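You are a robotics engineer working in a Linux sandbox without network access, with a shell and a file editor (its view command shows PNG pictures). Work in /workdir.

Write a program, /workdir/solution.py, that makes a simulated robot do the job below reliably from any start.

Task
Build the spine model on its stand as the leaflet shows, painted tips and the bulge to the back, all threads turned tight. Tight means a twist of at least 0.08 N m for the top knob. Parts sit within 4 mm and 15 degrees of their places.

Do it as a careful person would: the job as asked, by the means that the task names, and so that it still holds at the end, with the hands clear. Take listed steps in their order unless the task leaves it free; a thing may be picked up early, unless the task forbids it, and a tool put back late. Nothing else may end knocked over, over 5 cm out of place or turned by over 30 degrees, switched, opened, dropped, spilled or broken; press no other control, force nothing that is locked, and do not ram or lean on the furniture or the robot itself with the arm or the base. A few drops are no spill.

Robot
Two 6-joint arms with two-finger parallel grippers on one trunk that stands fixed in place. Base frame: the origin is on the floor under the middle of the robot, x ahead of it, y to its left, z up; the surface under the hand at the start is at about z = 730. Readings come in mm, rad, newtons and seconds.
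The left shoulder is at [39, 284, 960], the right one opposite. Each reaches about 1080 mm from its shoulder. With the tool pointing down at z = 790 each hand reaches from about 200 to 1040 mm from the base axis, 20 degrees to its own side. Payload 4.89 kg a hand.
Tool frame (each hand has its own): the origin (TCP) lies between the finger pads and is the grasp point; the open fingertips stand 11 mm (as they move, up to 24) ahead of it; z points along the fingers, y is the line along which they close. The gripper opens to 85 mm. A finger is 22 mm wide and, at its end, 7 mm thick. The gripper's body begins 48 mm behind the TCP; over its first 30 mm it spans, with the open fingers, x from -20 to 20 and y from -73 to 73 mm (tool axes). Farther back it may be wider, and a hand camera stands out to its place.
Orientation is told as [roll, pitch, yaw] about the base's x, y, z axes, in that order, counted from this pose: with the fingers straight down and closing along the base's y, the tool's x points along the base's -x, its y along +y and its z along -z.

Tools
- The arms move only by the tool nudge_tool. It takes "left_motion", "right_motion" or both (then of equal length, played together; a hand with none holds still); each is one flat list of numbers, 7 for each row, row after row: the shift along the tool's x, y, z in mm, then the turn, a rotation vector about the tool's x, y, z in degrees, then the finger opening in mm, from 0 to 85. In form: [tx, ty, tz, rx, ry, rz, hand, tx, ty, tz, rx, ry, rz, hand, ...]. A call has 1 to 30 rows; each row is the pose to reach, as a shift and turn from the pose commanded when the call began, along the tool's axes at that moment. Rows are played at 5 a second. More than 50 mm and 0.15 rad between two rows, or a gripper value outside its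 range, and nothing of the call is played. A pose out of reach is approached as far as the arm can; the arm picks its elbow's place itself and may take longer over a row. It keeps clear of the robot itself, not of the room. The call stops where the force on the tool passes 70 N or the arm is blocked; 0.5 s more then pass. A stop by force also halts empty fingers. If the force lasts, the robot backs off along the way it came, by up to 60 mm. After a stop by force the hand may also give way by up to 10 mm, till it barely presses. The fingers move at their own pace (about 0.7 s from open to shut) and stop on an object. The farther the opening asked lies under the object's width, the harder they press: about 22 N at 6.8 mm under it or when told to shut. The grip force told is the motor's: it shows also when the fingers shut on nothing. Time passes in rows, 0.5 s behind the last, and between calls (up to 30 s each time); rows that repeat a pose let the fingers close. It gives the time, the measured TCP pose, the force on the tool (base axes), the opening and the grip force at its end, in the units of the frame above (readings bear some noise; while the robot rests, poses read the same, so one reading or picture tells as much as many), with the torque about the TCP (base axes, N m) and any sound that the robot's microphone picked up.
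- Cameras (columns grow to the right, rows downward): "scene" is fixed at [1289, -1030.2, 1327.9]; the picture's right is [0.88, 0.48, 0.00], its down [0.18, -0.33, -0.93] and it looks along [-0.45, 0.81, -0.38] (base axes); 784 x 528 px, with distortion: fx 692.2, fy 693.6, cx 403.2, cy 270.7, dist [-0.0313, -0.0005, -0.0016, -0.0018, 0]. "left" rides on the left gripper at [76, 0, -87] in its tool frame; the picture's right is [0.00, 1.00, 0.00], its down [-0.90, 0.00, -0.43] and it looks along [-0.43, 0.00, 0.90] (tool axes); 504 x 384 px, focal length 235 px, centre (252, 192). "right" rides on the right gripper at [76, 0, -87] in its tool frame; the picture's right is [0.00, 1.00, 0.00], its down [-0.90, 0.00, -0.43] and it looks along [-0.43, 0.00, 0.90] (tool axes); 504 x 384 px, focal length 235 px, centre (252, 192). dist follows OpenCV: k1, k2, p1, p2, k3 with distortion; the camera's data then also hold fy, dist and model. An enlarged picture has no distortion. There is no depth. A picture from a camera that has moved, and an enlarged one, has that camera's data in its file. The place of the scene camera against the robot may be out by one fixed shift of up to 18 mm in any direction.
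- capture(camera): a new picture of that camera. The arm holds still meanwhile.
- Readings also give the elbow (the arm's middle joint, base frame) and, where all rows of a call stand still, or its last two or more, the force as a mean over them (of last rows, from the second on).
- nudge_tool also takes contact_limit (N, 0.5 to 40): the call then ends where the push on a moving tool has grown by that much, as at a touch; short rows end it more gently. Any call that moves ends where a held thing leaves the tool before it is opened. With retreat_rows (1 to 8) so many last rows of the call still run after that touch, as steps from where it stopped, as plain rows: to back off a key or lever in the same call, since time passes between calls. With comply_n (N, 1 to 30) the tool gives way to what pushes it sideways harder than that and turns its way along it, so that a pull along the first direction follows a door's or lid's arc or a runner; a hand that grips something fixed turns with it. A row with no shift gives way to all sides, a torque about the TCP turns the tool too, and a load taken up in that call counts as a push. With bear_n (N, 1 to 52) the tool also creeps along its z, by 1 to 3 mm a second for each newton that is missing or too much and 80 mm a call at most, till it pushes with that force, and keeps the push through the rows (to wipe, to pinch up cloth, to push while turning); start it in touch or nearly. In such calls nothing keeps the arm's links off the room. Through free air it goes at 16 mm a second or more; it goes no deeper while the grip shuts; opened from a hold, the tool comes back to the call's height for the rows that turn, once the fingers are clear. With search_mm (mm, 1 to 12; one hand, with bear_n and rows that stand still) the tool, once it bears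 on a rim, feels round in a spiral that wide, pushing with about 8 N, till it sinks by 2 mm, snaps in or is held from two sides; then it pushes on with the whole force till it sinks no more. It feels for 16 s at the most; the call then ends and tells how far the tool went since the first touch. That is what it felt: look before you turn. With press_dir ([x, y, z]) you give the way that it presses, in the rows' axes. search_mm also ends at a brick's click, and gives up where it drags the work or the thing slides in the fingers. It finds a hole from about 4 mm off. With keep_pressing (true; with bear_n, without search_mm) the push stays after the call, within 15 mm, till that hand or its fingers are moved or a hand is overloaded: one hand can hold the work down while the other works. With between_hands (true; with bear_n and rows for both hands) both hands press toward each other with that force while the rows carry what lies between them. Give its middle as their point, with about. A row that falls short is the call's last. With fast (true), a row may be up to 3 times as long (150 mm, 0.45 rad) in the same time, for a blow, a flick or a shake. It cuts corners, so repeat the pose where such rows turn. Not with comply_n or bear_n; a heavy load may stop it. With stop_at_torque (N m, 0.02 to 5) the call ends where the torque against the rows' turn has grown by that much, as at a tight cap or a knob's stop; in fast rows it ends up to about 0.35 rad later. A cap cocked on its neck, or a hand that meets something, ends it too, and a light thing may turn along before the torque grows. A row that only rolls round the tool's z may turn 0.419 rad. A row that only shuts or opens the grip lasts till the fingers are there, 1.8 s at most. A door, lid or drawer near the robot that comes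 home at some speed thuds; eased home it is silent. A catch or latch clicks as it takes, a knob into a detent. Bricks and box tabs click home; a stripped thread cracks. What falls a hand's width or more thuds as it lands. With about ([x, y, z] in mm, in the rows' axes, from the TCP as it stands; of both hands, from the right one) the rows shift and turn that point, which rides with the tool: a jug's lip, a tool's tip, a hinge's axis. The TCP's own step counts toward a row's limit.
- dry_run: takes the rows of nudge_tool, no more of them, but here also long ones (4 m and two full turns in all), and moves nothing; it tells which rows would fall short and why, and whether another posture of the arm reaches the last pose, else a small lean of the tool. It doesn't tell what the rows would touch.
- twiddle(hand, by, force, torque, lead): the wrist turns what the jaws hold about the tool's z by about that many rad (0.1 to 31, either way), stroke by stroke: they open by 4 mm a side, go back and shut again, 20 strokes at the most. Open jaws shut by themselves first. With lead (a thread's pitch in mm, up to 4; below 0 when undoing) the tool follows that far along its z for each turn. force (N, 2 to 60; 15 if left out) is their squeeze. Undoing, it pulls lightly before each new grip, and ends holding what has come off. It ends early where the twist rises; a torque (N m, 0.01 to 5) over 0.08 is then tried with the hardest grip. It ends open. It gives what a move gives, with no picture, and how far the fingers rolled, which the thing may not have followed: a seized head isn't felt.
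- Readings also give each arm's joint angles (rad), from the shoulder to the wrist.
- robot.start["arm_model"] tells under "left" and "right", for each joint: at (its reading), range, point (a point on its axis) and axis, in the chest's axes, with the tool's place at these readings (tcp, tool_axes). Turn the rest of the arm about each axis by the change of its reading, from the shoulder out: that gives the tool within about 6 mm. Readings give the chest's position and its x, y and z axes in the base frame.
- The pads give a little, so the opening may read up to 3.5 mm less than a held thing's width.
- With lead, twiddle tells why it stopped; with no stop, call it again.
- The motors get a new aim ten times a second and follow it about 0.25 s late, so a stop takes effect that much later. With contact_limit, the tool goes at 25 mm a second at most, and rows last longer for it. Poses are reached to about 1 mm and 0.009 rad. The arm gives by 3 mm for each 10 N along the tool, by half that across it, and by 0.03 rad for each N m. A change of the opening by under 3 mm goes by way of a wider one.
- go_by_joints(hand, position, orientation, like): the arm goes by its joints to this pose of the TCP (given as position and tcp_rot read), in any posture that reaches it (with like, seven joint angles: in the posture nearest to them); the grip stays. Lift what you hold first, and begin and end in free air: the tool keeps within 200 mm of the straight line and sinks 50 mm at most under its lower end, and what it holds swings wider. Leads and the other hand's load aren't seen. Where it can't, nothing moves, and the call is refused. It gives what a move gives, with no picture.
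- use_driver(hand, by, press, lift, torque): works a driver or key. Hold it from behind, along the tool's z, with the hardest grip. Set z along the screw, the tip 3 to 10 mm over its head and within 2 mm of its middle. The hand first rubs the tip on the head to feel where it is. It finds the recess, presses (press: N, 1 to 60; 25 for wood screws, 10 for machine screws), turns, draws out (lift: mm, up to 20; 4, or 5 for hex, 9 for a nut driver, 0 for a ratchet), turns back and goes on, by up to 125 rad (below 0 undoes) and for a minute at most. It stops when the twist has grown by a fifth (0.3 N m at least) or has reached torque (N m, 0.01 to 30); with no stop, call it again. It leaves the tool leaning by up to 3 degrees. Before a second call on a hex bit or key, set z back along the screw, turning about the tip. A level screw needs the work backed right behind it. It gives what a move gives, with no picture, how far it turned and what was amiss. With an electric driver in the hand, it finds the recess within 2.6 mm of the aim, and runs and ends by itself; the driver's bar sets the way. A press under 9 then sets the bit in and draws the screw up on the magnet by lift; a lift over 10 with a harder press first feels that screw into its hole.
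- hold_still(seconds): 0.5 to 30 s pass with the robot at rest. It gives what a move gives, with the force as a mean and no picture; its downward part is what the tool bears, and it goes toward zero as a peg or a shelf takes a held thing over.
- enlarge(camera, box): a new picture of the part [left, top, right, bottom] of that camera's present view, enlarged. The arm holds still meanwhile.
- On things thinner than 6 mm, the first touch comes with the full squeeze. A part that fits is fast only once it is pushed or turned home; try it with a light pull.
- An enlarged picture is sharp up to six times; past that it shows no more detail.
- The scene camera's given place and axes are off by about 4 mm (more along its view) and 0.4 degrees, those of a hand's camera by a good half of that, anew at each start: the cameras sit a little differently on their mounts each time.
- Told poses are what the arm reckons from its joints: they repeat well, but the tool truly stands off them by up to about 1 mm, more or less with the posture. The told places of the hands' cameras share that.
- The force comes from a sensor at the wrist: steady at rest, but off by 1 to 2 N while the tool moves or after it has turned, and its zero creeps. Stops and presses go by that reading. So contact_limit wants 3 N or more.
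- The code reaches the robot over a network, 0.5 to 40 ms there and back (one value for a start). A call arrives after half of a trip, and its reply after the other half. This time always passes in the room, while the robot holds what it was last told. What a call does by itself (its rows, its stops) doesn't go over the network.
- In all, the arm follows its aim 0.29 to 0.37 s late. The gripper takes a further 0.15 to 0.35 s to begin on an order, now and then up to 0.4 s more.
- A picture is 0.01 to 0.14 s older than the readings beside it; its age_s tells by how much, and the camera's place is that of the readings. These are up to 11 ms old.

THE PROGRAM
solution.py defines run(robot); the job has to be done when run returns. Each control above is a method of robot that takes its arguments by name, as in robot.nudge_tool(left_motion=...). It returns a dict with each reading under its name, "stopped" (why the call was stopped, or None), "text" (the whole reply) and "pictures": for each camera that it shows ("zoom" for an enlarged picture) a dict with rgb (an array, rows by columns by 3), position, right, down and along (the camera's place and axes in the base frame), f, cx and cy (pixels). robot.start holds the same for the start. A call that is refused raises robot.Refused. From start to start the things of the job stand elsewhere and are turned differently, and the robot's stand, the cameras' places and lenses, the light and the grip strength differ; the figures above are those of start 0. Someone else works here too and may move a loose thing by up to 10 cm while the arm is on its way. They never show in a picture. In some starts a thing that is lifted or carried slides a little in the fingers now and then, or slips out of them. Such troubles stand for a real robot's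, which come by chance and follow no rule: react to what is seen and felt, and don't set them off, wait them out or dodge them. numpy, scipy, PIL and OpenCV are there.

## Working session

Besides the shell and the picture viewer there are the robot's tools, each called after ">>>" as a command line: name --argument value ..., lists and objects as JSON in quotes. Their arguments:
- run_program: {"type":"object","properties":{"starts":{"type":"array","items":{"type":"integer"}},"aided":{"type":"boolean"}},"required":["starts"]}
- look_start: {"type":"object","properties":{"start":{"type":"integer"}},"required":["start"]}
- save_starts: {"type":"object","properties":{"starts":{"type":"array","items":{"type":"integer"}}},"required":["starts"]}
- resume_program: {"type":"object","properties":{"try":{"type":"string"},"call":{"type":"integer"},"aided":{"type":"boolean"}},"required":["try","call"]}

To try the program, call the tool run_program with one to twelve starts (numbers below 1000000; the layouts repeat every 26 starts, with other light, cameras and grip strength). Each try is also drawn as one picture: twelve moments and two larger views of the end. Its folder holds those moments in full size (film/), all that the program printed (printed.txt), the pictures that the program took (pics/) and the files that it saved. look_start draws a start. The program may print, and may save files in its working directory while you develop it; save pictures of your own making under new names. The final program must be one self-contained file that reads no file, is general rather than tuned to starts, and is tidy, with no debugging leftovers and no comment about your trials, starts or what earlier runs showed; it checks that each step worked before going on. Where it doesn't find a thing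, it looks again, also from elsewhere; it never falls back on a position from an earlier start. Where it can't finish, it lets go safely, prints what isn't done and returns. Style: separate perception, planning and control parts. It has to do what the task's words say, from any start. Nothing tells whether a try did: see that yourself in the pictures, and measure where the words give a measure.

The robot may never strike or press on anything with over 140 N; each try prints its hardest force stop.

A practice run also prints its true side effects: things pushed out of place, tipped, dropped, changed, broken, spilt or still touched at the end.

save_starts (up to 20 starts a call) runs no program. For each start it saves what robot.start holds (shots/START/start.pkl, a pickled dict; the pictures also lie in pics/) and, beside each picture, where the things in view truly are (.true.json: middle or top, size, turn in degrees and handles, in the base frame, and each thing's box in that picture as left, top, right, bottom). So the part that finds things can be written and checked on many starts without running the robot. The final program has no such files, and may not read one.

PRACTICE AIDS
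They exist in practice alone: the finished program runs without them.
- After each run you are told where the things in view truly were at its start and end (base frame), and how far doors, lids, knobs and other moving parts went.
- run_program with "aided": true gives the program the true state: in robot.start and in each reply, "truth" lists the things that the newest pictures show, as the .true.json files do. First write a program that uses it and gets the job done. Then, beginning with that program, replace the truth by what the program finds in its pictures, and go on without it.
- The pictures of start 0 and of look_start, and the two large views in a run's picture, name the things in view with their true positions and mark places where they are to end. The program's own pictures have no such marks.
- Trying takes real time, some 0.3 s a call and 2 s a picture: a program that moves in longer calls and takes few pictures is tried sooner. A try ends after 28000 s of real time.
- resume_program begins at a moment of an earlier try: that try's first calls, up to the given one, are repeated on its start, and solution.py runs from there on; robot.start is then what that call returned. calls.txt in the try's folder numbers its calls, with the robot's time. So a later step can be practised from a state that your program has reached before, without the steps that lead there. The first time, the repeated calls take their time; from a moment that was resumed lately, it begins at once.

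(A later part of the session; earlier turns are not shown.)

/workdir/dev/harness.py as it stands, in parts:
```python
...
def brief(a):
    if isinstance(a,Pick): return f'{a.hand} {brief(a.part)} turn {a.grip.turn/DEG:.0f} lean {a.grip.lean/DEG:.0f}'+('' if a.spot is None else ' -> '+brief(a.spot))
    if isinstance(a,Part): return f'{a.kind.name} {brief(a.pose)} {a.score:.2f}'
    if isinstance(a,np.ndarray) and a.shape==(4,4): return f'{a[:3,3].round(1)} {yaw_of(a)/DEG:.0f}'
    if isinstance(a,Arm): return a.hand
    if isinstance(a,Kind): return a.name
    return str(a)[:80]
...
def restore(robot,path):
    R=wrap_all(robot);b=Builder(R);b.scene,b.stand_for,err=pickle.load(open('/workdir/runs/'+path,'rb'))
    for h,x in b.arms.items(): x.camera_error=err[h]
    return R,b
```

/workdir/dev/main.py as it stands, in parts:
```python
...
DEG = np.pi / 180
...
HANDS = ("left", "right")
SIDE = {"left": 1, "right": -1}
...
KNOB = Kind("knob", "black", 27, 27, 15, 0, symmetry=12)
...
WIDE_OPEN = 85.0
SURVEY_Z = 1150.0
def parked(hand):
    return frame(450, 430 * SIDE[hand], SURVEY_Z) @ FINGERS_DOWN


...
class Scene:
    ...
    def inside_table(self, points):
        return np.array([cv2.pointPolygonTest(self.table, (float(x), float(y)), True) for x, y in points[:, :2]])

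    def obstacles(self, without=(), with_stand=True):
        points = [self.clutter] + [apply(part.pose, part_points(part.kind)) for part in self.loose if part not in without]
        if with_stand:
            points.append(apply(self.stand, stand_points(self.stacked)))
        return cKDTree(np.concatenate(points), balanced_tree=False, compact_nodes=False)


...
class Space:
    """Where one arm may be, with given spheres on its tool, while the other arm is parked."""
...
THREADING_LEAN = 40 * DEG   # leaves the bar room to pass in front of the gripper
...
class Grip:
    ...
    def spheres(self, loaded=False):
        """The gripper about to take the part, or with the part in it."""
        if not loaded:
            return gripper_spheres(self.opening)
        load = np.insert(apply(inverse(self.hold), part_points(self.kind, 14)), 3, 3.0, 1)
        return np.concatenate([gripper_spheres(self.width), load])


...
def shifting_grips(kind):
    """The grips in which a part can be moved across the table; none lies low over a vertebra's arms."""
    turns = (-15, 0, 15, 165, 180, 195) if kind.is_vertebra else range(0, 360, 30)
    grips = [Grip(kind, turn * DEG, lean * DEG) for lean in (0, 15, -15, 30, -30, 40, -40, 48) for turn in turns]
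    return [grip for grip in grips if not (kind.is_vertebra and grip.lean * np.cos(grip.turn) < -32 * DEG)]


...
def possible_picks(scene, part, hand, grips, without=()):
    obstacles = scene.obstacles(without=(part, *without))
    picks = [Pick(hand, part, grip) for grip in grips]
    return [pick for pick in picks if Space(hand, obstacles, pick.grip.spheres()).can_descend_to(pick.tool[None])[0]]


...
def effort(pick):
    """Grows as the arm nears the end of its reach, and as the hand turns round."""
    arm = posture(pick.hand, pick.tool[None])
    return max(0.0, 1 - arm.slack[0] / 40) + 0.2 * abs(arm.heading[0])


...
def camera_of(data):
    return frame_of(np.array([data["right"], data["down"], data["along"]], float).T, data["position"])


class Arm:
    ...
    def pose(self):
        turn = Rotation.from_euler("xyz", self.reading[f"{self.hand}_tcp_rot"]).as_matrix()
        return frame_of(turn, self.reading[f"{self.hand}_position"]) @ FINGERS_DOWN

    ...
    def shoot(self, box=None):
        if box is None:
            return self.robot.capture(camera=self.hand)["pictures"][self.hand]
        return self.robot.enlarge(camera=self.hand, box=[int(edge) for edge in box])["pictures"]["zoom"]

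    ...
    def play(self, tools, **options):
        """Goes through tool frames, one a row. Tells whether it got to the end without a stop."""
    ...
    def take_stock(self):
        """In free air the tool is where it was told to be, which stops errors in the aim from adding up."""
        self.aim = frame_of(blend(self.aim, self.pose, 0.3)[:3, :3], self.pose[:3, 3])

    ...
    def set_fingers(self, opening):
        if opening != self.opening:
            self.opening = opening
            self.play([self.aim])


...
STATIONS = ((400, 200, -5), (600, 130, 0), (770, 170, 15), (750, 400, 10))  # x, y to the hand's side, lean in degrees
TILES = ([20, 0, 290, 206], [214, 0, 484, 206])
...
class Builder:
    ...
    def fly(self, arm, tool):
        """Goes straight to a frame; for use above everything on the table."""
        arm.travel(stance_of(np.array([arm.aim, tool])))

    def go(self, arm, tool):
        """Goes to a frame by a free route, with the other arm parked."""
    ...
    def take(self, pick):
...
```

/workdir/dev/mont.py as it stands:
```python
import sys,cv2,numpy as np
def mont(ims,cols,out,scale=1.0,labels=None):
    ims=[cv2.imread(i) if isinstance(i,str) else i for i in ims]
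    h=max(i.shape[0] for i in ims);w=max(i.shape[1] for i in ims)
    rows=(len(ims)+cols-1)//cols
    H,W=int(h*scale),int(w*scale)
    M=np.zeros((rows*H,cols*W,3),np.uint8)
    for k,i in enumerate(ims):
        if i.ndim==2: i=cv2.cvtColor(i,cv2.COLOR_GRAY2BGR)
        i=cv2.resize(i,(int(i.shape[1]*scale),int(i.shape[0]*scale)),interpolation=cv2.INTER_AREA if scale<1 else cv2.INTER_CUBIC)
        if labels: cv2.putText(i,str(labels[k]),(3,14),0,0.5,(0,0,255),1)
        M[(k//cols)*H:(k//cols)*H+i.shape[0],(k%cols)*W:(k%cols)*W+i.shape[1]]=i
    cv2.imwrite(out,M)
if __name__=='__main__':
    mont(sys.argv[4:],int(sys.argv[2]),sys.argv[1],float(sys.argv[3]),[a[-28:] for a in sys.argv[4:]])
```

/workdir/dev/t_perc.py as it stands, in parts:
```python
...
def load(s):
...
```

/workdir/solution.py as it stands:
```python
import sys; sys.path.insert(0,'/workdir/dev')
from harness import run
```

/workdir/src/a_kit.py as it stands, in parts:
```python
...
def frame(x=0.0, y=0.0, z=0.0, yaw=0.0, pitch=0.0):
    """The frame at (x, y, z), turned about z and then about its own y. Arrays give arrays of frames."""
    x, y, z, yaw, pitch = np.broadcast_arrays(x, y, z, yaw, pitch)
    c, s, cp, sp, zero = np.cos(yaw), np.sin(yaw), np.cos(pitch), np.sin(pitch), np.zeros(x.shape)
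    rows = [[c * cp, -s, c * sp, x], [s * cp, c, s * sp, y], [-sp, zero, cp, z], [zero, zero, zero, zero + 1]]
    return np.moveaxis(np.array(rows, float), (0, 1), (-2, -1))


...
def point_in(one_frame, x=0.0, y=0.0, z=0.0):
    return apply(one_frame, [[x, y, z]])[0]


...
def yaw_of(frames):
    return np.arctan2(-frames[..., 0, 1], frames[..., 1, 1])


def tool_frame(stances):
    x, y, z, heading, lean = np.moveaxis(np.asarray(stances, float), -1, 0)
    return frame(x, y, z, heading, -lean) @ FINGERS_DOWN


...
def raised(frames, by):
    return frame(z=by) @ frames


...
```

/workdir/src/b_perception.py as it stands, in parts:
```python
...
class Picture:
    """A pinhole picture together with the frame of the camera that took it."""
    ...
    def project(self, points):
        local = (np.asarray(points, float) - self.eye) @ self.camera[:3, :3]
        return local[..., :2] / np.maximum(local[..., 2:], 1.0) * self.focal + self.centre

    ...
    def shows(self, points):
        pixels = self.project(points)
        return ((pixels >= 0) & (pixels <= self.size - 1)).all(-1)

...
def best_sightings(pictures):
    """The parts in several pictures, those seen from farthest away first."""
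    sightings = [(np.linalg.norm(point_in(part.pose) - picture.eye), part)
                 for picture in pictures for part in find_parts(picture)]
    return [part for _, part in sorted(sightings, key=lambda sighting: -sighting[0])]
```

View /workdir/runs/015_start3/film.png

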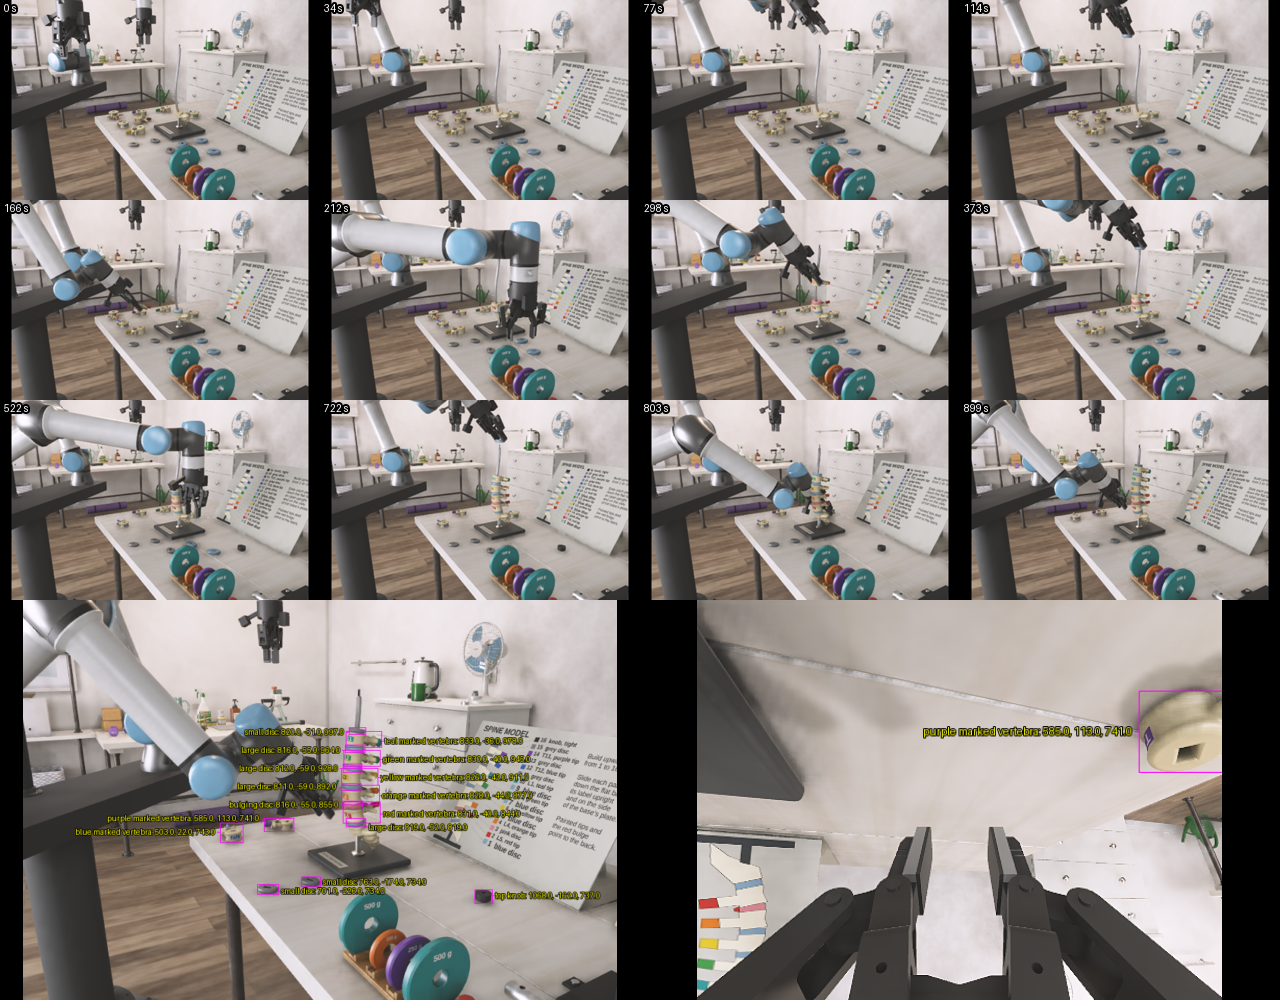

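```bash
cd /workdir && ls runs/015_start3/film; cat > dev/t_hand.py <<'E'
import sys,pickle,glob,cv2,numpy as np
sys.path.insert(0,'dev')
from mont import mont
run=sys.argv[1];ims=[];lab=[]
for f in sorted(glob.glob(f'runs/{run}/hand*.pkl'))[int(sys.argv[2]):int(sys.argv[3])]:
    b,a=pickle.load(open(f,'rb'))
    for d,n in((b,'b'),(a,'a')):
        ims.append(np.asarray(d['rgb'],np.uint8)[...,::-1].copy());lab.append(f[-8:-4]+n)
print(ims[0].shape)
mont(ims,6,'view/hand.png',0.42,lab)
E
python3 dev/t_hand.py 015_start0 9 18
```

```text
00_0s.png
01_34s.png
02_77s.png
03_114s.png
04_166s.png
05_212s.png
06_298s.png
07_373s.png
08_522s.png
09_722s.png
10_803s.png
11_899s.png
(384, 504, 3)
```

View /workdir/view/hand.png

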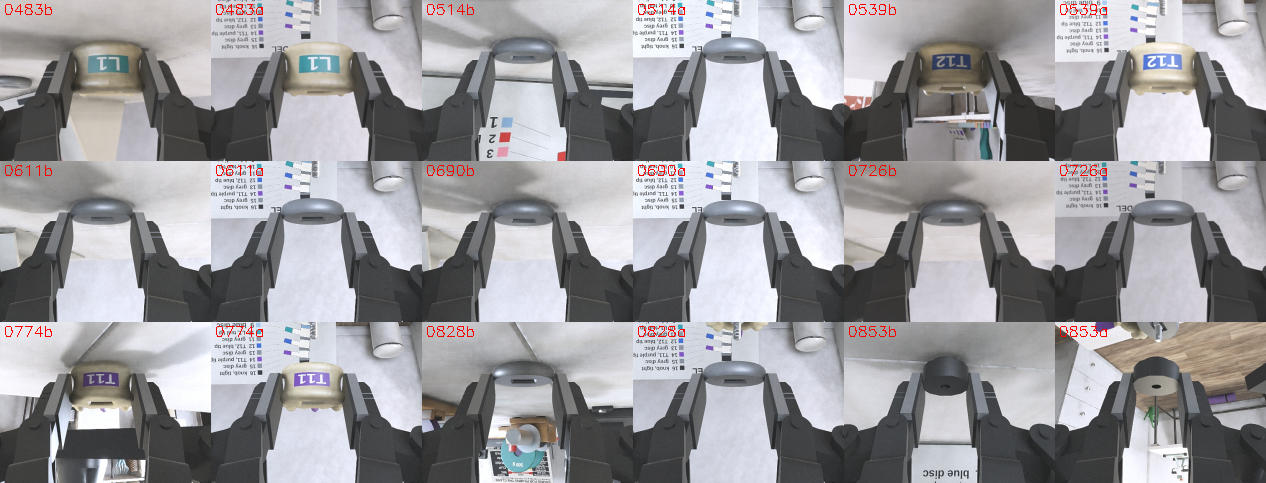

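```bash
cd /workdir && cat > dev/t_hand2.py <<'E'
import sys,pickle,glob,cv2,numpy as np
sys.path.insert(0,'dev')
from mont import mont
run=sys.argv[1];ims=[];lab=[]
for k in sys.argv[2:]:
    b,a=pickle.load(open(f'runs/{run}/hand{k}.pkl','rb'))
    for d,n in((b,'b'),(a,'a')):
        ims.append(np.asarray(d['rgb'],np.uint8)[60:240,130:350,::-1].copy());lab.append(k+n)
mont(ims,4,'view/hand.png',1.5,lab)
E
python3 dev/t_hand2.py 015_start0 0514 0611 0690 0726 0828 0853; W=130 dev/lg 015_start0 '^\[(49|5[0-9]|6[0-9]|7[01])[0-9] t' 0 0 60 | grep -v '^--'; grep -A1 -E "^\s+\{'(left|right)" runs/015_start0/log.txt | grep left\' ;grep -E "^\s+\{'(left|right)" runs/015_start0/log.txt
```

```text
[491 t=816] take right grey disc [937.4  -8.9 730. ] 65 0.50 turn 0 lean 40
[498 t=827] thread
[512 t=858] let_go
[514 t=860] inspect left T12 (blue tip) [548.4  44.2 730. ] -105 0.58 turn 0 lean 40
[520 t=872] take left T12 (blue tip) [547.8  46.3 730. ] -104 0.44 turn 0 lean 40
[527 t=883] thread
[537 t=907] let_go
[539 t=910] inspect left grey disc [838.9 147.7 730. ] 158 0.49 turn 270 lean 0 -> [777.8 219.2 730. ] 40
[547 t=920] take left grey disc [838.3 149.  730. ] 156 0.42 turn 240 lean 0 -> [777.8 219.2 730. ] 40
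[557 t=934] set_down [777.8 219.2 730. ] 40
[563 t=946] let_go
[565 t=949] inspect right grey disc [777.8 219.2 730. ] 40 0.00 turn 0 lean 40
[573 t=963] take right grey disc [778.3 218.2 730. ] 35 0.52 turn 0 lean 40
[582 t=976] thread
[611 t=1016] put_aside
[611 t=1016] set_down [777.8 219.2 730. ] 40
[619 t=1030] let_go
[621 t=1032] measure_stand right
[638 t=1052] inspect right grey disc [777.8 219.2 730. ] 40 0.00 turn 0 lean 40
[644 t=1061] take right grey disc [778.7 219.4 730. ] 40 0.52 turn 0 lean 40
[653 t=1073] thread
[690 t=1134] put_aside
[690 t=1134] set_down [727.8 219.2 730. ] 40
[696 t=1146] let_go
[698 t=1148] inspect left grey disc [727.8 219.2 730. ] 40 0.00 turn 0 lean 40
[705 t=1161] take left grey disc [729.5 220.4 730. ] 40 0.43 turn 0 lean 40
[714 t=1174] thread
     {'right': '[ 753.3   21.1 1071.6] 45', 'left': '[ 750.6   22.1 1075.2] 45'}
     {'left': '[ 750.6   22.1 1075.2] 45', 'right': '[ 752.7   21.6 1072.4] 45'}
     {'left': '[ 750.6   22.1 1075.2] 45', 'right': '[ 753.1   21.6 1071.5] 45'}
     {'right': '[ 753.3   21.1 1071.6] 45'}
     {'right': '[ 753.3   21.1 1071.6] 45', 'left': '[ 750.6   22.1 1075.2] 45'}
     {'left': '[ 750.6   22.1 1075.2] 45', 'right': '[ 752.7   21.6 1072.4] 45'}
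     {'left': '[ 750.6   22.1 1075.2] 45', 'right': '[ 753.1   21.6 1071.5] 45'}
```

View /workdir/view/hand.png

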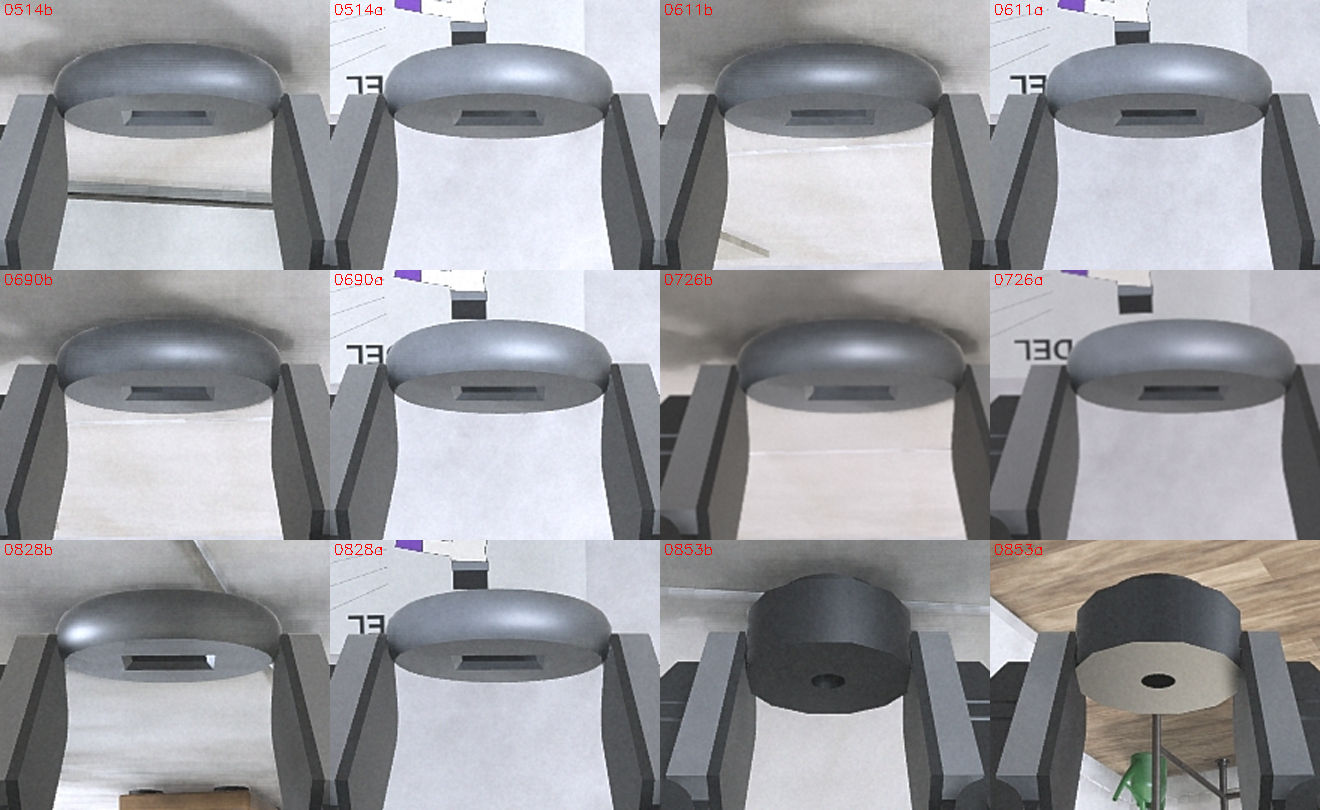

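```bash
cd /workdir && W=130 dev/lg 015_start0 '^\[(498|582|653) t' 0 30 60 | grep -E "cl:|^\[" ; grep -E "stand \[" runs/015_start*/log.txt; grep -E "^\s+\{'(left|right)" runs/015_start*/log.txt; python3 - <<'E'
import json,glob
for s in (0,1,2,3,13,14):
    for f in glob.glob(f'shots/{s}/pics/*scene.true.json'):
        d=json.load(open(f))
        d=d if isinstance(d,list) else d.get('things',d)
        print(s,[x for x in d if 'stand' in str(x.get('name'))])
E
```

```text
[498 t=827] thread
505 r 27 {cl: 4} [748.3 16.3 1083.6] [-1.1 0.2 0.4] 37.4 STOP 25 
509 r 27 {cl: 4} [747.6 17.2 1080.0] [-2.0 -1.5 1.4] 37.4  
510 r 12 {cl: 10} [747.3 17.1 1035.7] [-0.9 -0.3 0.6] 37.4  
511 r 3 {cl: 10} [747.1 16.5 1024.9] [-1.0 -1.1 0.5] 37.4  
512 r 19 {cl: 4} [746.4 16.5 1020.2] [-0.2 -0.3 0.7] 37.4 STOP 11 
[512 t=858] let_go
[514 t=860] inspect left T12 (blue tip) [548.4  44.2 730. ] -105 0.58 turn 0 lean 40
[520 t=872] take left T12 (blue tip) [547.8  46.3 730. ] -104 0.44 turn 0 lean 40
[582 t=976] thread
590 r 26 {cl: 4} [747.6 16.3 1098.0] [-0.4 -0.5 -0.5] 37.4 STOP 12 
595 r 27 {cl: 4} [749.3 17.9 1099.9] [-0.1 -0.3 1.7] 37.4 STOP 10 
600 r 26 {cl: 4} [746.4 15.0 1097.5] [0.4 0.5 -0.9] 37.4 STOP 12 
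605 r 27 {cl: 4} [751.7 18.9 1100.1] [-0.3 -0.3 1.4] 37.4 STOP 10 
609 r 26 {cl: 4} [744.7 12.7 1100.1] [0.2 -0.1 0.8] 37.4 STOP 9 
611 r 4 {cl: 12} [744.8 12.7 1119.3] [0.3 0.9 -0.2] 37.4  
[653 t=1073] thread
661 r 27 {cl: 4} [747.6 15.7 1083.2] [-0.6 0.3 1.6] 37.4 STOP 27 
666 r 26 {cl: 4} [746.1 17.4 1097.6] [0.0 0.0 -0.1] 37.4 STOP 13 
671 r 26 {cl: 4} [747.5 18.7 1099.3] [0.7 0.0 0.9] 37.4 STOP 11 
676 r 26 {cl: 4} [744.2 16.3 1082.9] [0.5 -0.6 0.5] 37.4 STOP 26 
679 r 27 {cl: 4} [747.2 13.6 1097.0] [0.2 0.5 -0.6] 37.4 STOP 13 
683 r 27 {cl: 4} [752.1 18.0 1099.2] [0.0 0.2 1.0] 37.4 STOP 11 
runs/015_start0/log.txt:    stand [ 752.8   19.2 1074. ] 45 16 [array([ 0.44, -1.31,  2.2 ]), array([0.59, 1.86, 2.4 ])]
runs/015_start1/log.txt:    stand [ 750.6   20.  1074. ] 45 16 [array([-1.82,  1.93,  2.68]), array([-0.2 , -1.35,  2.77])]
runs/015_start13/log.txt:    stand [ 823.2  -47.9 1074. ] 45 16 [array([-2.2 , -0.58,  3.36]), array([-1.46, -2.65,  0.72])]
runs/015_start14/log.txt:    stand [ 564.    -3.8 1074. ] 90 16 [array([ 0.2 ,  1.2 , -0.87]), array([-0.1 ,  2.25, -0.63])]
runs/015_start2/log.txt:    stand [ 750.5   20.7 1074. ] 45 16 [array([-1.96,  0.7 ,  1.28]), array([ 3.25,  1.21, -1.46])]
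runs/015_start3/log.txt:    stand [ 822.5  -46.5 1074. ] 45 16 [array([ 0.25, -2.28,  1.73]), array([0.93, 0.04, 2.86])]
runs/015_start0/log.txt:     {'right': '[ 753.3   21.1 1071.6] 45'}
runs/015_start0/log.txt:     {'right': '[ 753.3   21.1 1071.6] 45', 'left': '[ 750.6   22.1 1075.2] 45'}
runs/015_start0/log.txt:     {'left': '[ 750.6   22.1 1075.2] 45', 'right': '[ 752.7   21.6 1072.4] 45'}
runs/015_start0/log.txt:     {'left': '[ 750.6   22.1 1075.2] 45', 'right': '[ 753.1   21.6 1071.5] 45'}
runs/015_start1/log.txt:     {'left': '[ 750.5   23.  1074.5] 45'}
runs/015_start1/log.txt:     {'left': '[ 750.5   23.  1074.5] 45', 'right': '[ 751.8   22.1 1071.8] 45'}
runs/015_start13/log.txt:     {'right': '[ 822.2  -48.3 1073.9] 45'}
runs/015_start14/log.txt:     {'right': '[ 564.8   -3.6 1073.2] 90'}
runs/015_start14/log.txt:     {'right': '[ 564.8   -3.6 1073.2] 90', 'left': '[ 565.6   -3.2 1074.9] 90'}
runs/015_start2/log.txt:     {'left': '[ 751.9   22.2 1073.8] 45'}
runs/015_start2/log.txt:     {'left': '[ 751.9   22.2 1073.8] 45', 'right': '[ 751.5   22.1 1071.9] 45'}
runs/015_start2/log.txt:     {'right': '[ 751.5   22.1 1071.9] 45', 'left': '[ 751.6   22.  1074.1] 45'}
runs/015_start3/log.txt:     {'right': '[ 822.8  -48.9 1073.6] 45'}
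0 []
1 []
2 []
3 []
13 []
14 []
```

```bash
cd /workdir && grep -B3 "left the tool" runs/0*/log.txt | cut -c1-200; for s in 1 2 3 13 14; do echo "== $s"; cat runs/015_start$s/printed.txt | head -20; grep -c "] take" runs/015_start$s/log.txt; done; grep -c "] take" runs/00*/log.txt runs/010*/log.txt
```

```text
runs/015_start0/log.txt-       851 nudge r 24 {'contact_limit': 3} [754.8, 16.6, 1103.9] [0.0, -0.2, 1.1] [0.04, -0.03, 0.0] 26.6 stopped in row 8 (right hand): the force on the tool changed by as muc
runs/015_start0/log.txt-       852 nudge r 5 {'bear_n': 5, 'search_mm': 4, 'press_dir': [0.4996650266275486, 0.0010494697121098812, 0.8662180786491439]} [753.0, 17.8, 1097.9] [-0.5, 0.1, 0.7] [0.02, -
runs/015_start0/log.txt-   knob [-1.71  0.7  -3.39]
runs/015_start0/log.txt:       853 nudge r 6 {} [752.8, 18.1, 1122.8] [0.2, -0.4, -0.6] [0.09, 0.02, 0.01] 17.0 stopped in row 6 (right hand): the held thing left the tool; the commanded pose is now t
--
runs/015_start1/log.txt-       289 nudge r 12 {'contact_limit': 5} [920.3, -189.7, 755.2] [0.1, 0.2, -0.3] [-0.01, 0.0, 0.0] 46.0  
runs/015_start1/log.txt-       290 nudge r 1 {} [920.9, -190.0, 759.3] [-1.6, -0.6, 6.9] [0.01, -0.06, -0.01] 34.1  
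runs/015_start1/log.txt-       291 enlarge r
runs/015_start1/log.txt:       292 nudge r 4 {} [920.2, -190.3, 775.9] [0.7, 0.0, 0.0] [0.01, 0.08, 0.01] 22.1 stopped in row 4 (right hand): the held thing left the tool; the commanded pose is now th
--
runs/015_start14/log.txt-       180 enlarge l
runs/015_start14/log.txt-       181 nudge l 4 {} [420.8, -31.5, 809.3] [0.1, 0.4, -1.5] [0.05, -0.02, -0.06] 50.2  
runs/015_start14/log.txt-[181 t=207] thread
runs/015_start14/log.txt:       182 nudge l 12 {} [425.6, -33.4, 821.9] [0.4, -0.2, 0.4] [-0.03, 0.04, 0.03] 40.3 stopped in row 3 (left hand): the held thing left the tool; the commanded pose is now 
--
runs/015_start3/log.txt-       565 enlarge r
runs/015_start3/log.txt-       566 nudge r 4 {} [599.7, -73.7, 810.8] [-0.4, 0.0, -0.2] [-0.02, -0.07, -0.02] 39.9  
runs/015_start3/log.txt-[566 t=894] thread
runs/015_start3/log.txt:       567 nudge r 14 {} [696.1, -70.1, 1019.0] [-2.1, 0.2, 1.1] [-0.08, -0.24, -0.11] 30.0 stopped in row 11 (right hand): the held thing left the tool; the commanded pose is 
== 1
the fingers did not close on the pink disc
the fingers did not close on the pink disc
the fingers did not close on the pink disc
the fingers did not close on the pink disc
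the fingers did not close on the pink disc
the pink disc slipped out of the fingers
not found
9
== 2
the fingers did not close on the blue disc
the L4 (orange tip) did not go down to its seat
23
== 3
the right arm was held up on its way
the T12 (blue tip) slipped out of the fingers
not found
18
== 13
the fingers did not close on the T11 (purple tip)
not found
17
== 14
the left arm was held up on its way
the L5 (red tip) slipped out of the fingers
not found
3
runs/010_start4/log.txt:18grep: runs/00*/log.txt: No such file or directory
```

```bash
cd /workdir && python3 - <<'E'
import cv2
im=cv2.imread('runs/015_start3/film/11_899s.png');print(im.shape)
f=im.shape[1]/594
x,y=int((232-23)*f),int((833-600)*f)
cv2.imwrite('view/a.png',cv2.resize(im[y-40:y+40,x-40:x+100],None,fx=6,fy=6,interpolation=cv2.INTER_CUBIC))
E
```

```text
(400, 640, 3)
```

View /workdir/view/a.png

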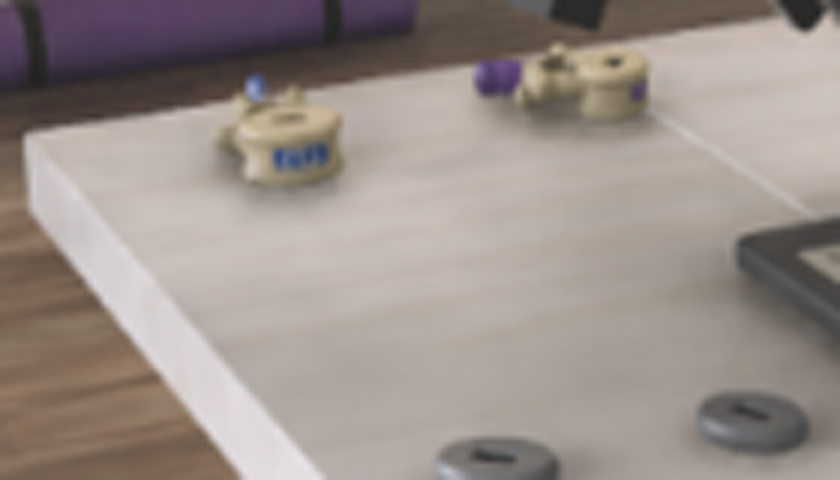

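```bash
cd /workdir && cat > dev/t_hand3.py <<'E'
import sys,pickle,glob,cv2,numpy as np
sys.path.insert(0,'dev')
from mont import mont
ims=[];lab=[]
for run in sys.argv[1:]:
  for f in sorted(glob.glob(f'runs/{run}/hand*.pkl')):
    b,a=pickle.load(open(f,'rb'))
    g=[cv2.cvtColor(np.asarray(d['rgb'],np.uint8),cv2.COLOR_RGB2GRAY)[60:260,130:370] for d in(b,a)]
    e=[np.clip(np.hypot(*np.gradient(cv2.GaussianBlur(np.log(x+25.),(0,0),1)))*5000,0,255).astype(np.uint8) for x in g]
    ims.append(np.dstack([e[1],e[1],e[0]]));lab.append(run[9:]+':'+f[-8:-4])
mont(ims,10,'view/hand.png',0.6,lab)
E
python3 dev/t_hand3.py 015_start2 015_start3 015_start13 015_start14 015_start1
```

```text
(no output)
```

View /workdir/view/hand.png

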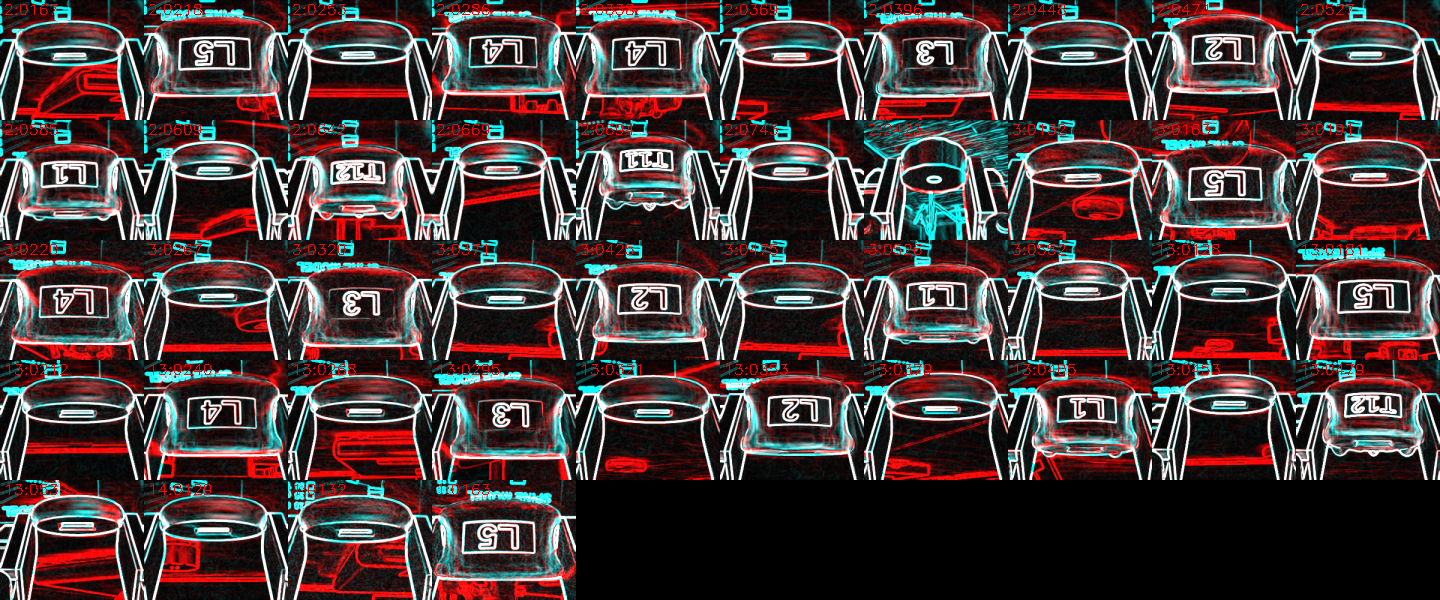

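```bash
cd /workdir && ls runs/010_start4/state*.pkl | head -3; cat shots/4/pics/*scene.true.json | head -c 700; cat > dev/x_drop.py <<'E'
import sys; sys.path.insert(0,'/workdir/dev')
from harness import *
def run(robot):
    R,b=restore(robot,'015_start2/state88.pkl')
    for arm in b.arms.values():
        b.fly(arm, raised(arm.aim, SURVEY_Z - arm.aim[2, 3])); b.fly(arm, parked(arm.hand))
    rng=np.random.default_rng(1); sc=b.scene; out=[]
    todo=sorted(sc.loose,key=lambda p:not p.kind.is_vertebra)
    for part in todo:
        try:
            picks=[p for h in HANDS for p in possible_picks(sc,part,h,[g for g in shifting_grips(part.kind) if abs(np.sin(g.turn))<.1 or part.kind is KNOB])]
            if not picks: print('no pick',brief(part)); continue
            pick=min(picks,key=lambda p:abs(p.grip.lean-THREADING_LEAN)+effort(p)*.1+(p.grip.turn>1)*.3)
            arm=b.arms[pick.hand]
            t0=R.capture(camera='scene')['truth']
            b.take(pick)
            goal=frame(*point_in(sc.stand),yaw_of(sc.stand))@frame(z=22)@Grip(part.kind,0,pick.grip.lean).hold
            route=Space(arm.hand,sc.obstacles(),pick.grip.spheres(True)).route(arm.aim,goal,lambda p:sc.inside_table(p)>30)
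            st=np.concatenate([np.linspace(a,c,int(max(np.linalg.norm(c[:3]-a[:3])/30,np.linalg.norm(c[3:]-a[3:])/.115))+2)[1:] for a,c in zip(route,route[1:])])
            k=int(len(st)*rng.uniform(.3,.9))
            arm.play(tool_frame(st[:k])); arm.take_stock(); at=arm.pose[:3,3].copy()
            arm.set_fingers(pick.grip.width+3); b.held=None
            arm.set_fingers(WIDE_OPEN)
            R.hold_still(seconds=2)
            b.go(arm,parked(arm.hand))
            t1=R.capture(camera='scene')['truth']
            out.append((part.kind.name,part.pose,at,t0,t1))
        except Setback as e: print(e)
    pics=[]
    for arm in b.arms.values():
        for x,y,lean in STATIONS:
            b.fly(arm,tool_frame([x,SIDE[arm.hand]*y,SURVEY_Z,0,lean*DEG]))
            for box in TILES:
                d=arm.shoot(box); pics.append((d,camera_of(d)@arm.camera_error))
        b.fly(arm,parked(arm.hand))
    truth=R.capture(camera='scene')['truth']
    pickle.dump((out,pics,truth),open('drops.pkl','wb'))
E
echo "import sys; sys.path.insert(0,'/workdir/dev'); from x_drop import run" > solution.py
```

```text
runs/010_start4/state130.pkl
runs/010_start4/state177.pkl
runs/010_start4/state200.pkl
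{"time_s": 0.0, "things": [{"name": "large disc", "centre": [746.0, -149.0, 735.0], "size": [45.0, 32.0, 10.0], "yaw": -88.0, "tilt": 0, "foot_top_z": [730.0, 740.0], "box": [350, 390, 379, 415]}, {"name": "red marked vertebra", "centre": [596.0, 111.0, 745.0], "size": [84.0, 81.0, 29.0], "yaw": -133.0, "tilt": 0, "foot_top_z": [730.0, 759.0], "box": [328, 280, 378, 313]}, {"name": "bulging disc", "centre": [952.0, -138.0, 735.0], "size": [45.0, 38.0, 10.0], "yaw": 146.0, "tilt": 0, "foot_top_z": [730.0, 740.0], "box": [522, 422, 559, 450]}, {"name": "orange marked vertebra", "centre": [472.0, 160.0, 745.0], "size": [80.0, 81.0, 29.0], "yaw": -40.0, "tilt": 0, "foot_top_z": [730.0, 759.0], "
```

>>> run_program --starts '[2]' --aided true

```text
start 2: the program ran to its end; ended at 448 s after 279 calls; force stops 0; side effects: sp t12 on the floor; picture: runs/016_start2/film.png
truly, at the start (base frame, mm): large disc middle [646.0, -158.0, 735.0], turned 148.0 degrees; red marked vertebra middle [603.0, 142.0, 745.0], turned 84.0 degrees; bulging disc middle [881.0, -56.0, 735.0], turned -38.0 degrees; orange marked vertebra middle [436.0, 99.0, 745.0], turned 111.0 degrees; large disc middle [944.0, -131.0, 735.0], turned 62.0 degrees; yellow marked vertebra middle [596.0, -54.0, 744.0], turned -45.0 degrees; large disc middle [767.0, -199.0, 735.0], turned 16.0 degrees; green marked vertebra middle [655.0, 378.0, 744.0], turned -100.0 degrees; large disc middle [847.0, -161.0, 735.0], turned -151.0 degrees; teal marked vertebra middle [739.0, 254.0, 743.0], turned 72.0 degrees; small disc middle [1006.0, -44.0, 734.0], turned 99.0 degrees; blue marked vertebra middle [540.0, 33.0, 742.0], turned 50.0 degrees; small disc middle [840.0, 123.0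, 734.0], turned 161.0 degrees; purple marked vertebra middle [501.0, 197.0, 741.0], turned -34.0 degrees; small disc middle [695.0, -237.0, 734.0], turned 152.0 degrees; top knob middle [884.0, -222.0, 737.0], turned -167.0 degrees
truly, at the end (base frame, mm): large disc middle [672.0, -81.0, 735.0], turned 103.0 degrees; red marked vertebra middle [650.0, 105.0, 769.0], turned -180.0 degrees; bulging disc middle [877.0, -37.0, 735.0], turned -32.0 degrees; orange marked vertebra middle [564.0, 157.0, 740.0], turned 162.0 degrees; large disc middle [828.0, -74.0, 735.0], turned 166.0 degrees; yellow marked vertebra middle [606.0, -102.0, 740.0], turned -32.0 degrees; large disc middle [681.0, -39.0, 742.0], turned -53.0 degrees; green marked vertebra middle [668.0, 145.0, 744.0], turned 124.0 degrees; large disc middle [779.0, -82.0, 750.0], turned 174.0 degrees; teal marked vertebra middle [848.0, 88.0, 743.0], turned 78.0 degrees; small disc middle [886.0, 0.0, 734.0], turned 146.0 degrees; blue marked vertebra middle [162.0, -410.0, 12.0], turned -105.0 degrees; small disc middle [840.0, 127.0, 734.0], turned 172.0 degrees; purple marked vertebra middle [547.0, 46.0, 741.0], turned 170.0 degrees; small disc middle [723.0, -147.0, 734.0], turned 117.0 degrees; top knob middle [772.0, -89.0, 738.0], turned -111.0 degrees
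the fingers did not close on the grey disc
```

```bash
cd /workdir && cat > dev/t_drop.py <<'E'
import sys; sys.path.insert(0,'/workdir/dev')
from harness import *
from mont import mont
out,pics,truth=pickle.load(open(f'runs/{sys.argv[1]}/drops.pkl','rb'))
T=lambda t:t['things'] if isinstance(t,dict) else t
for n,pose,at,t0,t1 in out:
    moved=[x for x in T(t1) if not any(y['name']==x['name'] and np.linalg.norm(np.subtract(y['centre'],x['centre']))<3 for y in T(t0))]
    print(n,at.round(),[(x['name'][:10],x['centre'],x['tilt']) for x in moved])
P=[Picture(d,c) for d,c in pics]
found=best_sightings(P)
ims=[];lab=[]
for x in T(truth):
    c=np.array(x['centre'])
    seen=[p for p in found if np.linalg.norm(point_in(p.pose,22 if p.kind.is_vertebra else 0)[:2]-c[:2])<14]
    print(x['name'],x['centre'],x['tilt'],len(seen),{p.kind.name for p in seen})
    ok=[p for p in P if p.shows(c+np.array([[45,45,0],[-45,-45,0],[45,-45,0],[-45,45,0]])).all()]
    if ok:
        p=min(ok,key=lambda p:np.linalg.norm(p.eye-c));u=p.project(c)
        ims.append(cv2.getRectSubPix(p.rgb[...,::-1].copy(),(110,110),tuple(u)));lab.append(x['name'][:10]+str(x['tilt']))
mont(ims,5,'view/a.png',2.4,lab)
E
python3 dev/t_drop.py 016_start2
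```

```text
L2 (green tip) [688. 182. 998.] [('green mark', [662.0, 118.0, 762.0], 91)]
T12 (blue tip) [ 699.    8. 1125.] [('blue marke', [162.0, -410.0, 12.0], 0)]
L5 (red tip) [647.  90. 939.] [('red marked', [650.0, 105.0, 769.0], 94), ('green mark', [668.0, 145.0, 744.0], 0)]
L3 (yellow tip) [ 701.   -1. 1124.] [('yellow mar', [606.0, -102.0, 740.0], 174)]
L4 (orange tip) [571.  60. 979.] [('orange mar', [564.0, 157.0, 740.0], 173)]
T11 (purple tip) [ 604.   66. 1011.] [('purple mar', [547.0, 46.0, 741.0], 0)]
L1 (teal tip) [ 751.   90. 1097.] [('teal marke', [863.0, 89.0, 743.0], 179)]
grey disc [ 880.   -8. 1004.] [('small disc', [886.0, -1.0, 734.0], 0)]
blue disc [ 806.  -51. 1056.] [('large disc', [828.0, -74.0, 735.0], 0)]
pink disc [870. -37. 917.] [('bulging di', [877.0, -37.0, 735.0], 0)]
knob [ 767.  -90. 1104.] [('top knob', [772.0, -89.0, 737.0], 0)]
blue disc [ 692.  -92. 1048.] [('large disc', [676.0, -77.0, 735.0], 0)]
blue disc [777. -85. 979.] [('large disc', [779.0, -82.0, 750.0], 3)]
blue disc [ 712.  -34. 1101.] [('large disc', [672.0, -81.0, 735.0], 0), ('large disc', [681.0, -39.0, 742.0], 31)]
grey disc [ 709. -152.  995.] [('small disc', [723.0, -147.0, 734.0], 0)]
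large disc [672.0, -81.0, 735.0] 0 4 {'blue disc'}
red marked vertebra [650.0, 105.0, 769.0] 94 0 set()
bulging disc [877.0, -37.0, 735.0] 0 4 {'pink disc'}
orange marked vertebra [564.0, 157.0, 740.0] 173 3 {'L4 (orange tip)'}
large disc [828.0, -74.0, 735.0] 0 3 {'blue disc'}
yellow marked vertebra [606.0, -102.0, 740.0] 174 3 {'L3 (yellow tip)'}
large disc [681.0, -39.0, 742.0] 31 2 {'blue disc'}
green marked vertebra [668.0, 145.0, 744.0] 0 3 {'L2 (green tip)'}
large disc [779.0, -82.0, 750.0] 3 2 {'blue disc'}
teal marked vertebra [848.0, 88.0, 743.0] 179 3 {'L1 (teal tip)'}
small disc [886.0, 0.0, 734.0] 0 4 {'grey disc'}
blue marked vertebra [162.0, -410.0, 12.0] 0 0 set()
small disc [840.0, 127.0, 734.0] 0 3 {'grey disc'}
purple marked vertebra [547.0, 46.0, 741.0] 0 2 {'T11 (purple tip)'}
small disc [723.0, -147.0, 734.0] 0 7 {'grey disc'}
top knob [772.0, -89.0, 738.0] 0 0 set()
```

View /workdir/view/a.png

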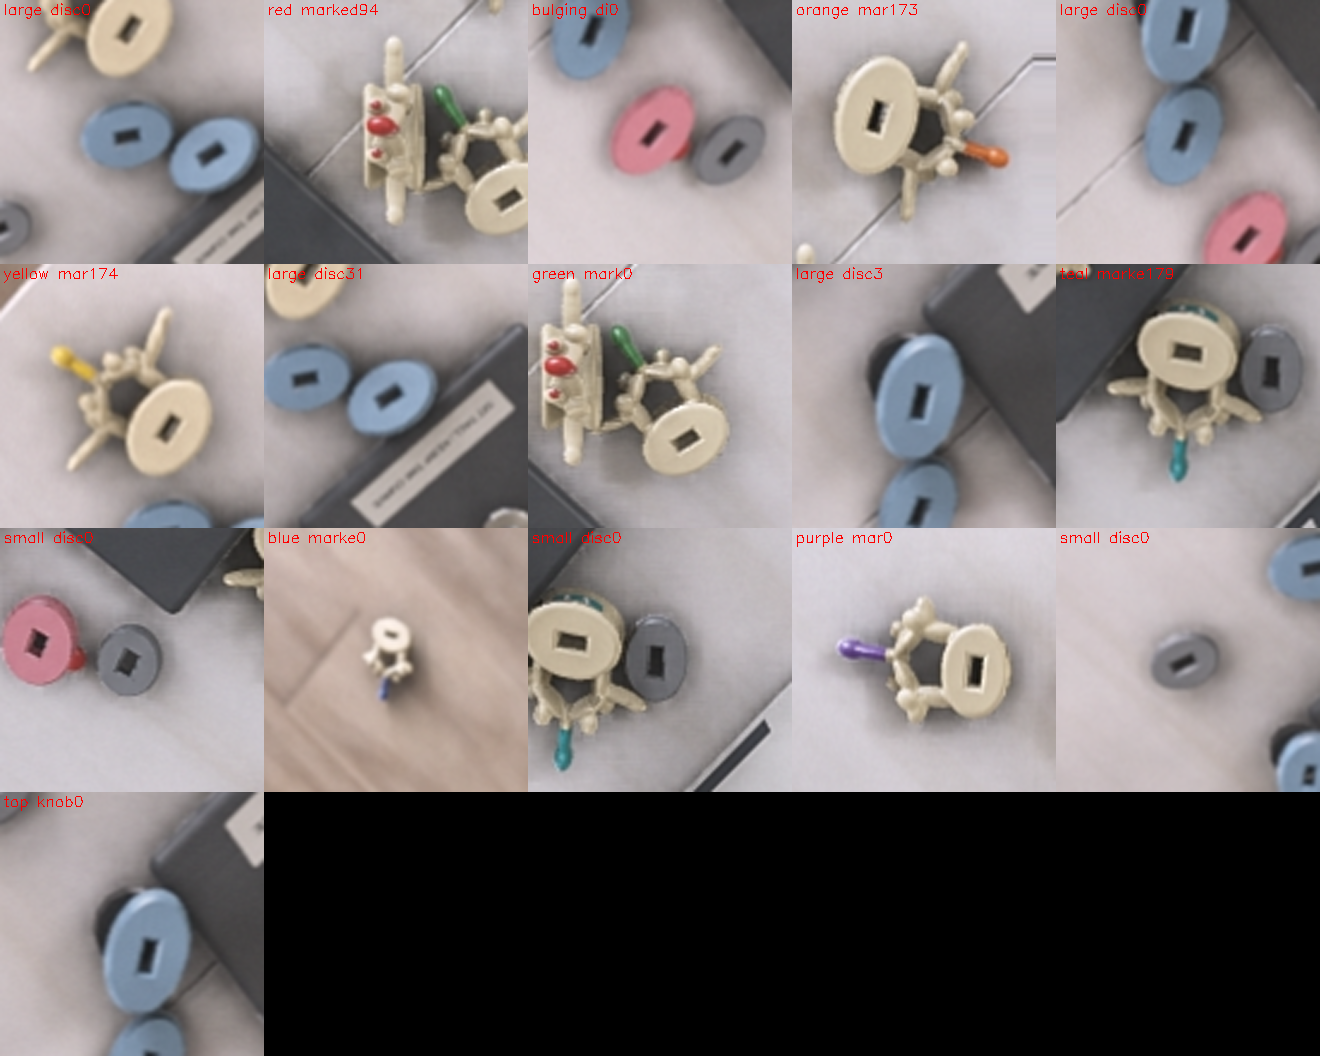

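```bash
cd /workdir && cat runs/01*/log.txt | grep -o "stopped in.*" | sed -E 's/[0-9.]+/N/g; s/(left|right) hand/H/' | sort | uniq -c | sort -rn | cut -c1-330; grep -h "   seat" runs/015*/log.txt | awk '{printf "%s | ", $0}' | sed 's/ *seat//g; s/True//g' | cut -c1-2500; cat > dev/t_hand4.py <<'E'
import sys,pickle,glob,cv2,numpy as np
sys.path.insert(0,'dev')
from mont import mont
ims=[]
for k in '0218 0286 0396 0471 0585 0642 0699'.split():
    f=sorted(glob.glob('runs/015_start2/hand*.pkl'),key=lambda f:abs(int(f[-8:-4])-int(k)))[0]
    ims.append(np.asarray(pickle.load(open(f,'rb'))[0]['rgb'],np.uint8)[70:270,130:380,::-1].copy())
mont(ims,4,'view/hand.png',1.2)
E
python3 dev/t_hand4.py
```

```text
    138 stopped in row N (H): the force on the tool changed by as much as was asked; the commanded pose now lies on the row's line, as far along as the tool got 
     33 stopped in row N (H): the torque grew by the amount asked; the commanded pose is now the measured one 
      6 stopped in row N (H): it sank and bears again, or is held from two sides; the commanded pose is now the measured one 
      3 stopped in row N (H): the held thing left the tool; the commanded pose is now the measured one 
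      1 stopped in row N (H): the held thing left the tool; the commanded pose is now the measured one thud
  -2.8 [0. 2.] 0 |  -2.6 [-0.4  2. ] 0 |  -2.3 [-2.5  2. ] 0 |  1.5 [0. 0.] 0 |  -2.0 [-2.5  2. ] 0 |  1.4 [0.2 0. ] 0 |  2.0 [0. 0.] 0 |  1.8 [1.5 0. ] 0 |  -1.4 [0. 2.] 0 |  2.2 [0. 0.] 0 |  -1.9 [0. 2.] 0 |  2.0 [0. 0.] 0 |  2.1 [0. 0.] 0 |  -1.3 [-2.5  0. ] 0 |  -1.5 [-2.5  0. ] 0 |  0.5 [0. 0.] 0 |  0.6 [0.2 0. ] 0 |  -0.3 [0. 0.] 0 |  -0.3 [0. 0.] 0 |  -0.0 [0.2 0. ] 0 |  -0.2 [0.  0.5] 0 |  -0.1 [0. 0.] 0 |  -0.2 [0.  0.3] 0 |  0.1 [0. 0.] 0 |  0.4 [2.4 0. ] 0 |  0.3 [0. 0.] 0 |  0.5 [0. 0.] 0 |  0.7 [0. 0.] 0 |  0.5 [0. 0.] 0 |  1.0 [2.5 0. ] 0 |  -0.5 [0. 0.] 0 |  -1.8 [0.  0.8] 0 |  -0.2 [-0.3  0. ] 0 |  -2.1 [0. 2.] 0 |  0.4 [0. 0.] 0 |  -2.0 [0.  0.4] 0 |  0.7 [0. 0.] 0 |  -1.8 [0.  0.4] 0 |  0.6 [0. 0.] 0 |  -1.8 [0. 2.] 0 |  -1.7 [-2.5  0.8] 0 |  -1.4 [0.  0.4] 0 |  -1.7 [-2.5  0.1] 0 |  -1.3 [0. 0.] 0 |  1.2 [0. 0.] 0 |  -0.8 [0. 0.] 0 |  -0.9 [0.4 0. ] 0 |  -3.6 [-0.1  0.1] 0 |  -0.5 [-0.3  0. ] 0 |  -1.2 [0. 0.] 0 |  0.1 [0. 0.] 0 |  -0.2 [0. 0.] 0 |  0.2 [0. 0.] 0 |  0.3 [0. 0.] 0 |  0.2 [0. 0.] 0 |  0.7 [-0.4  0. ] 0 |  0.6 [0. 0.] 0 | 
```

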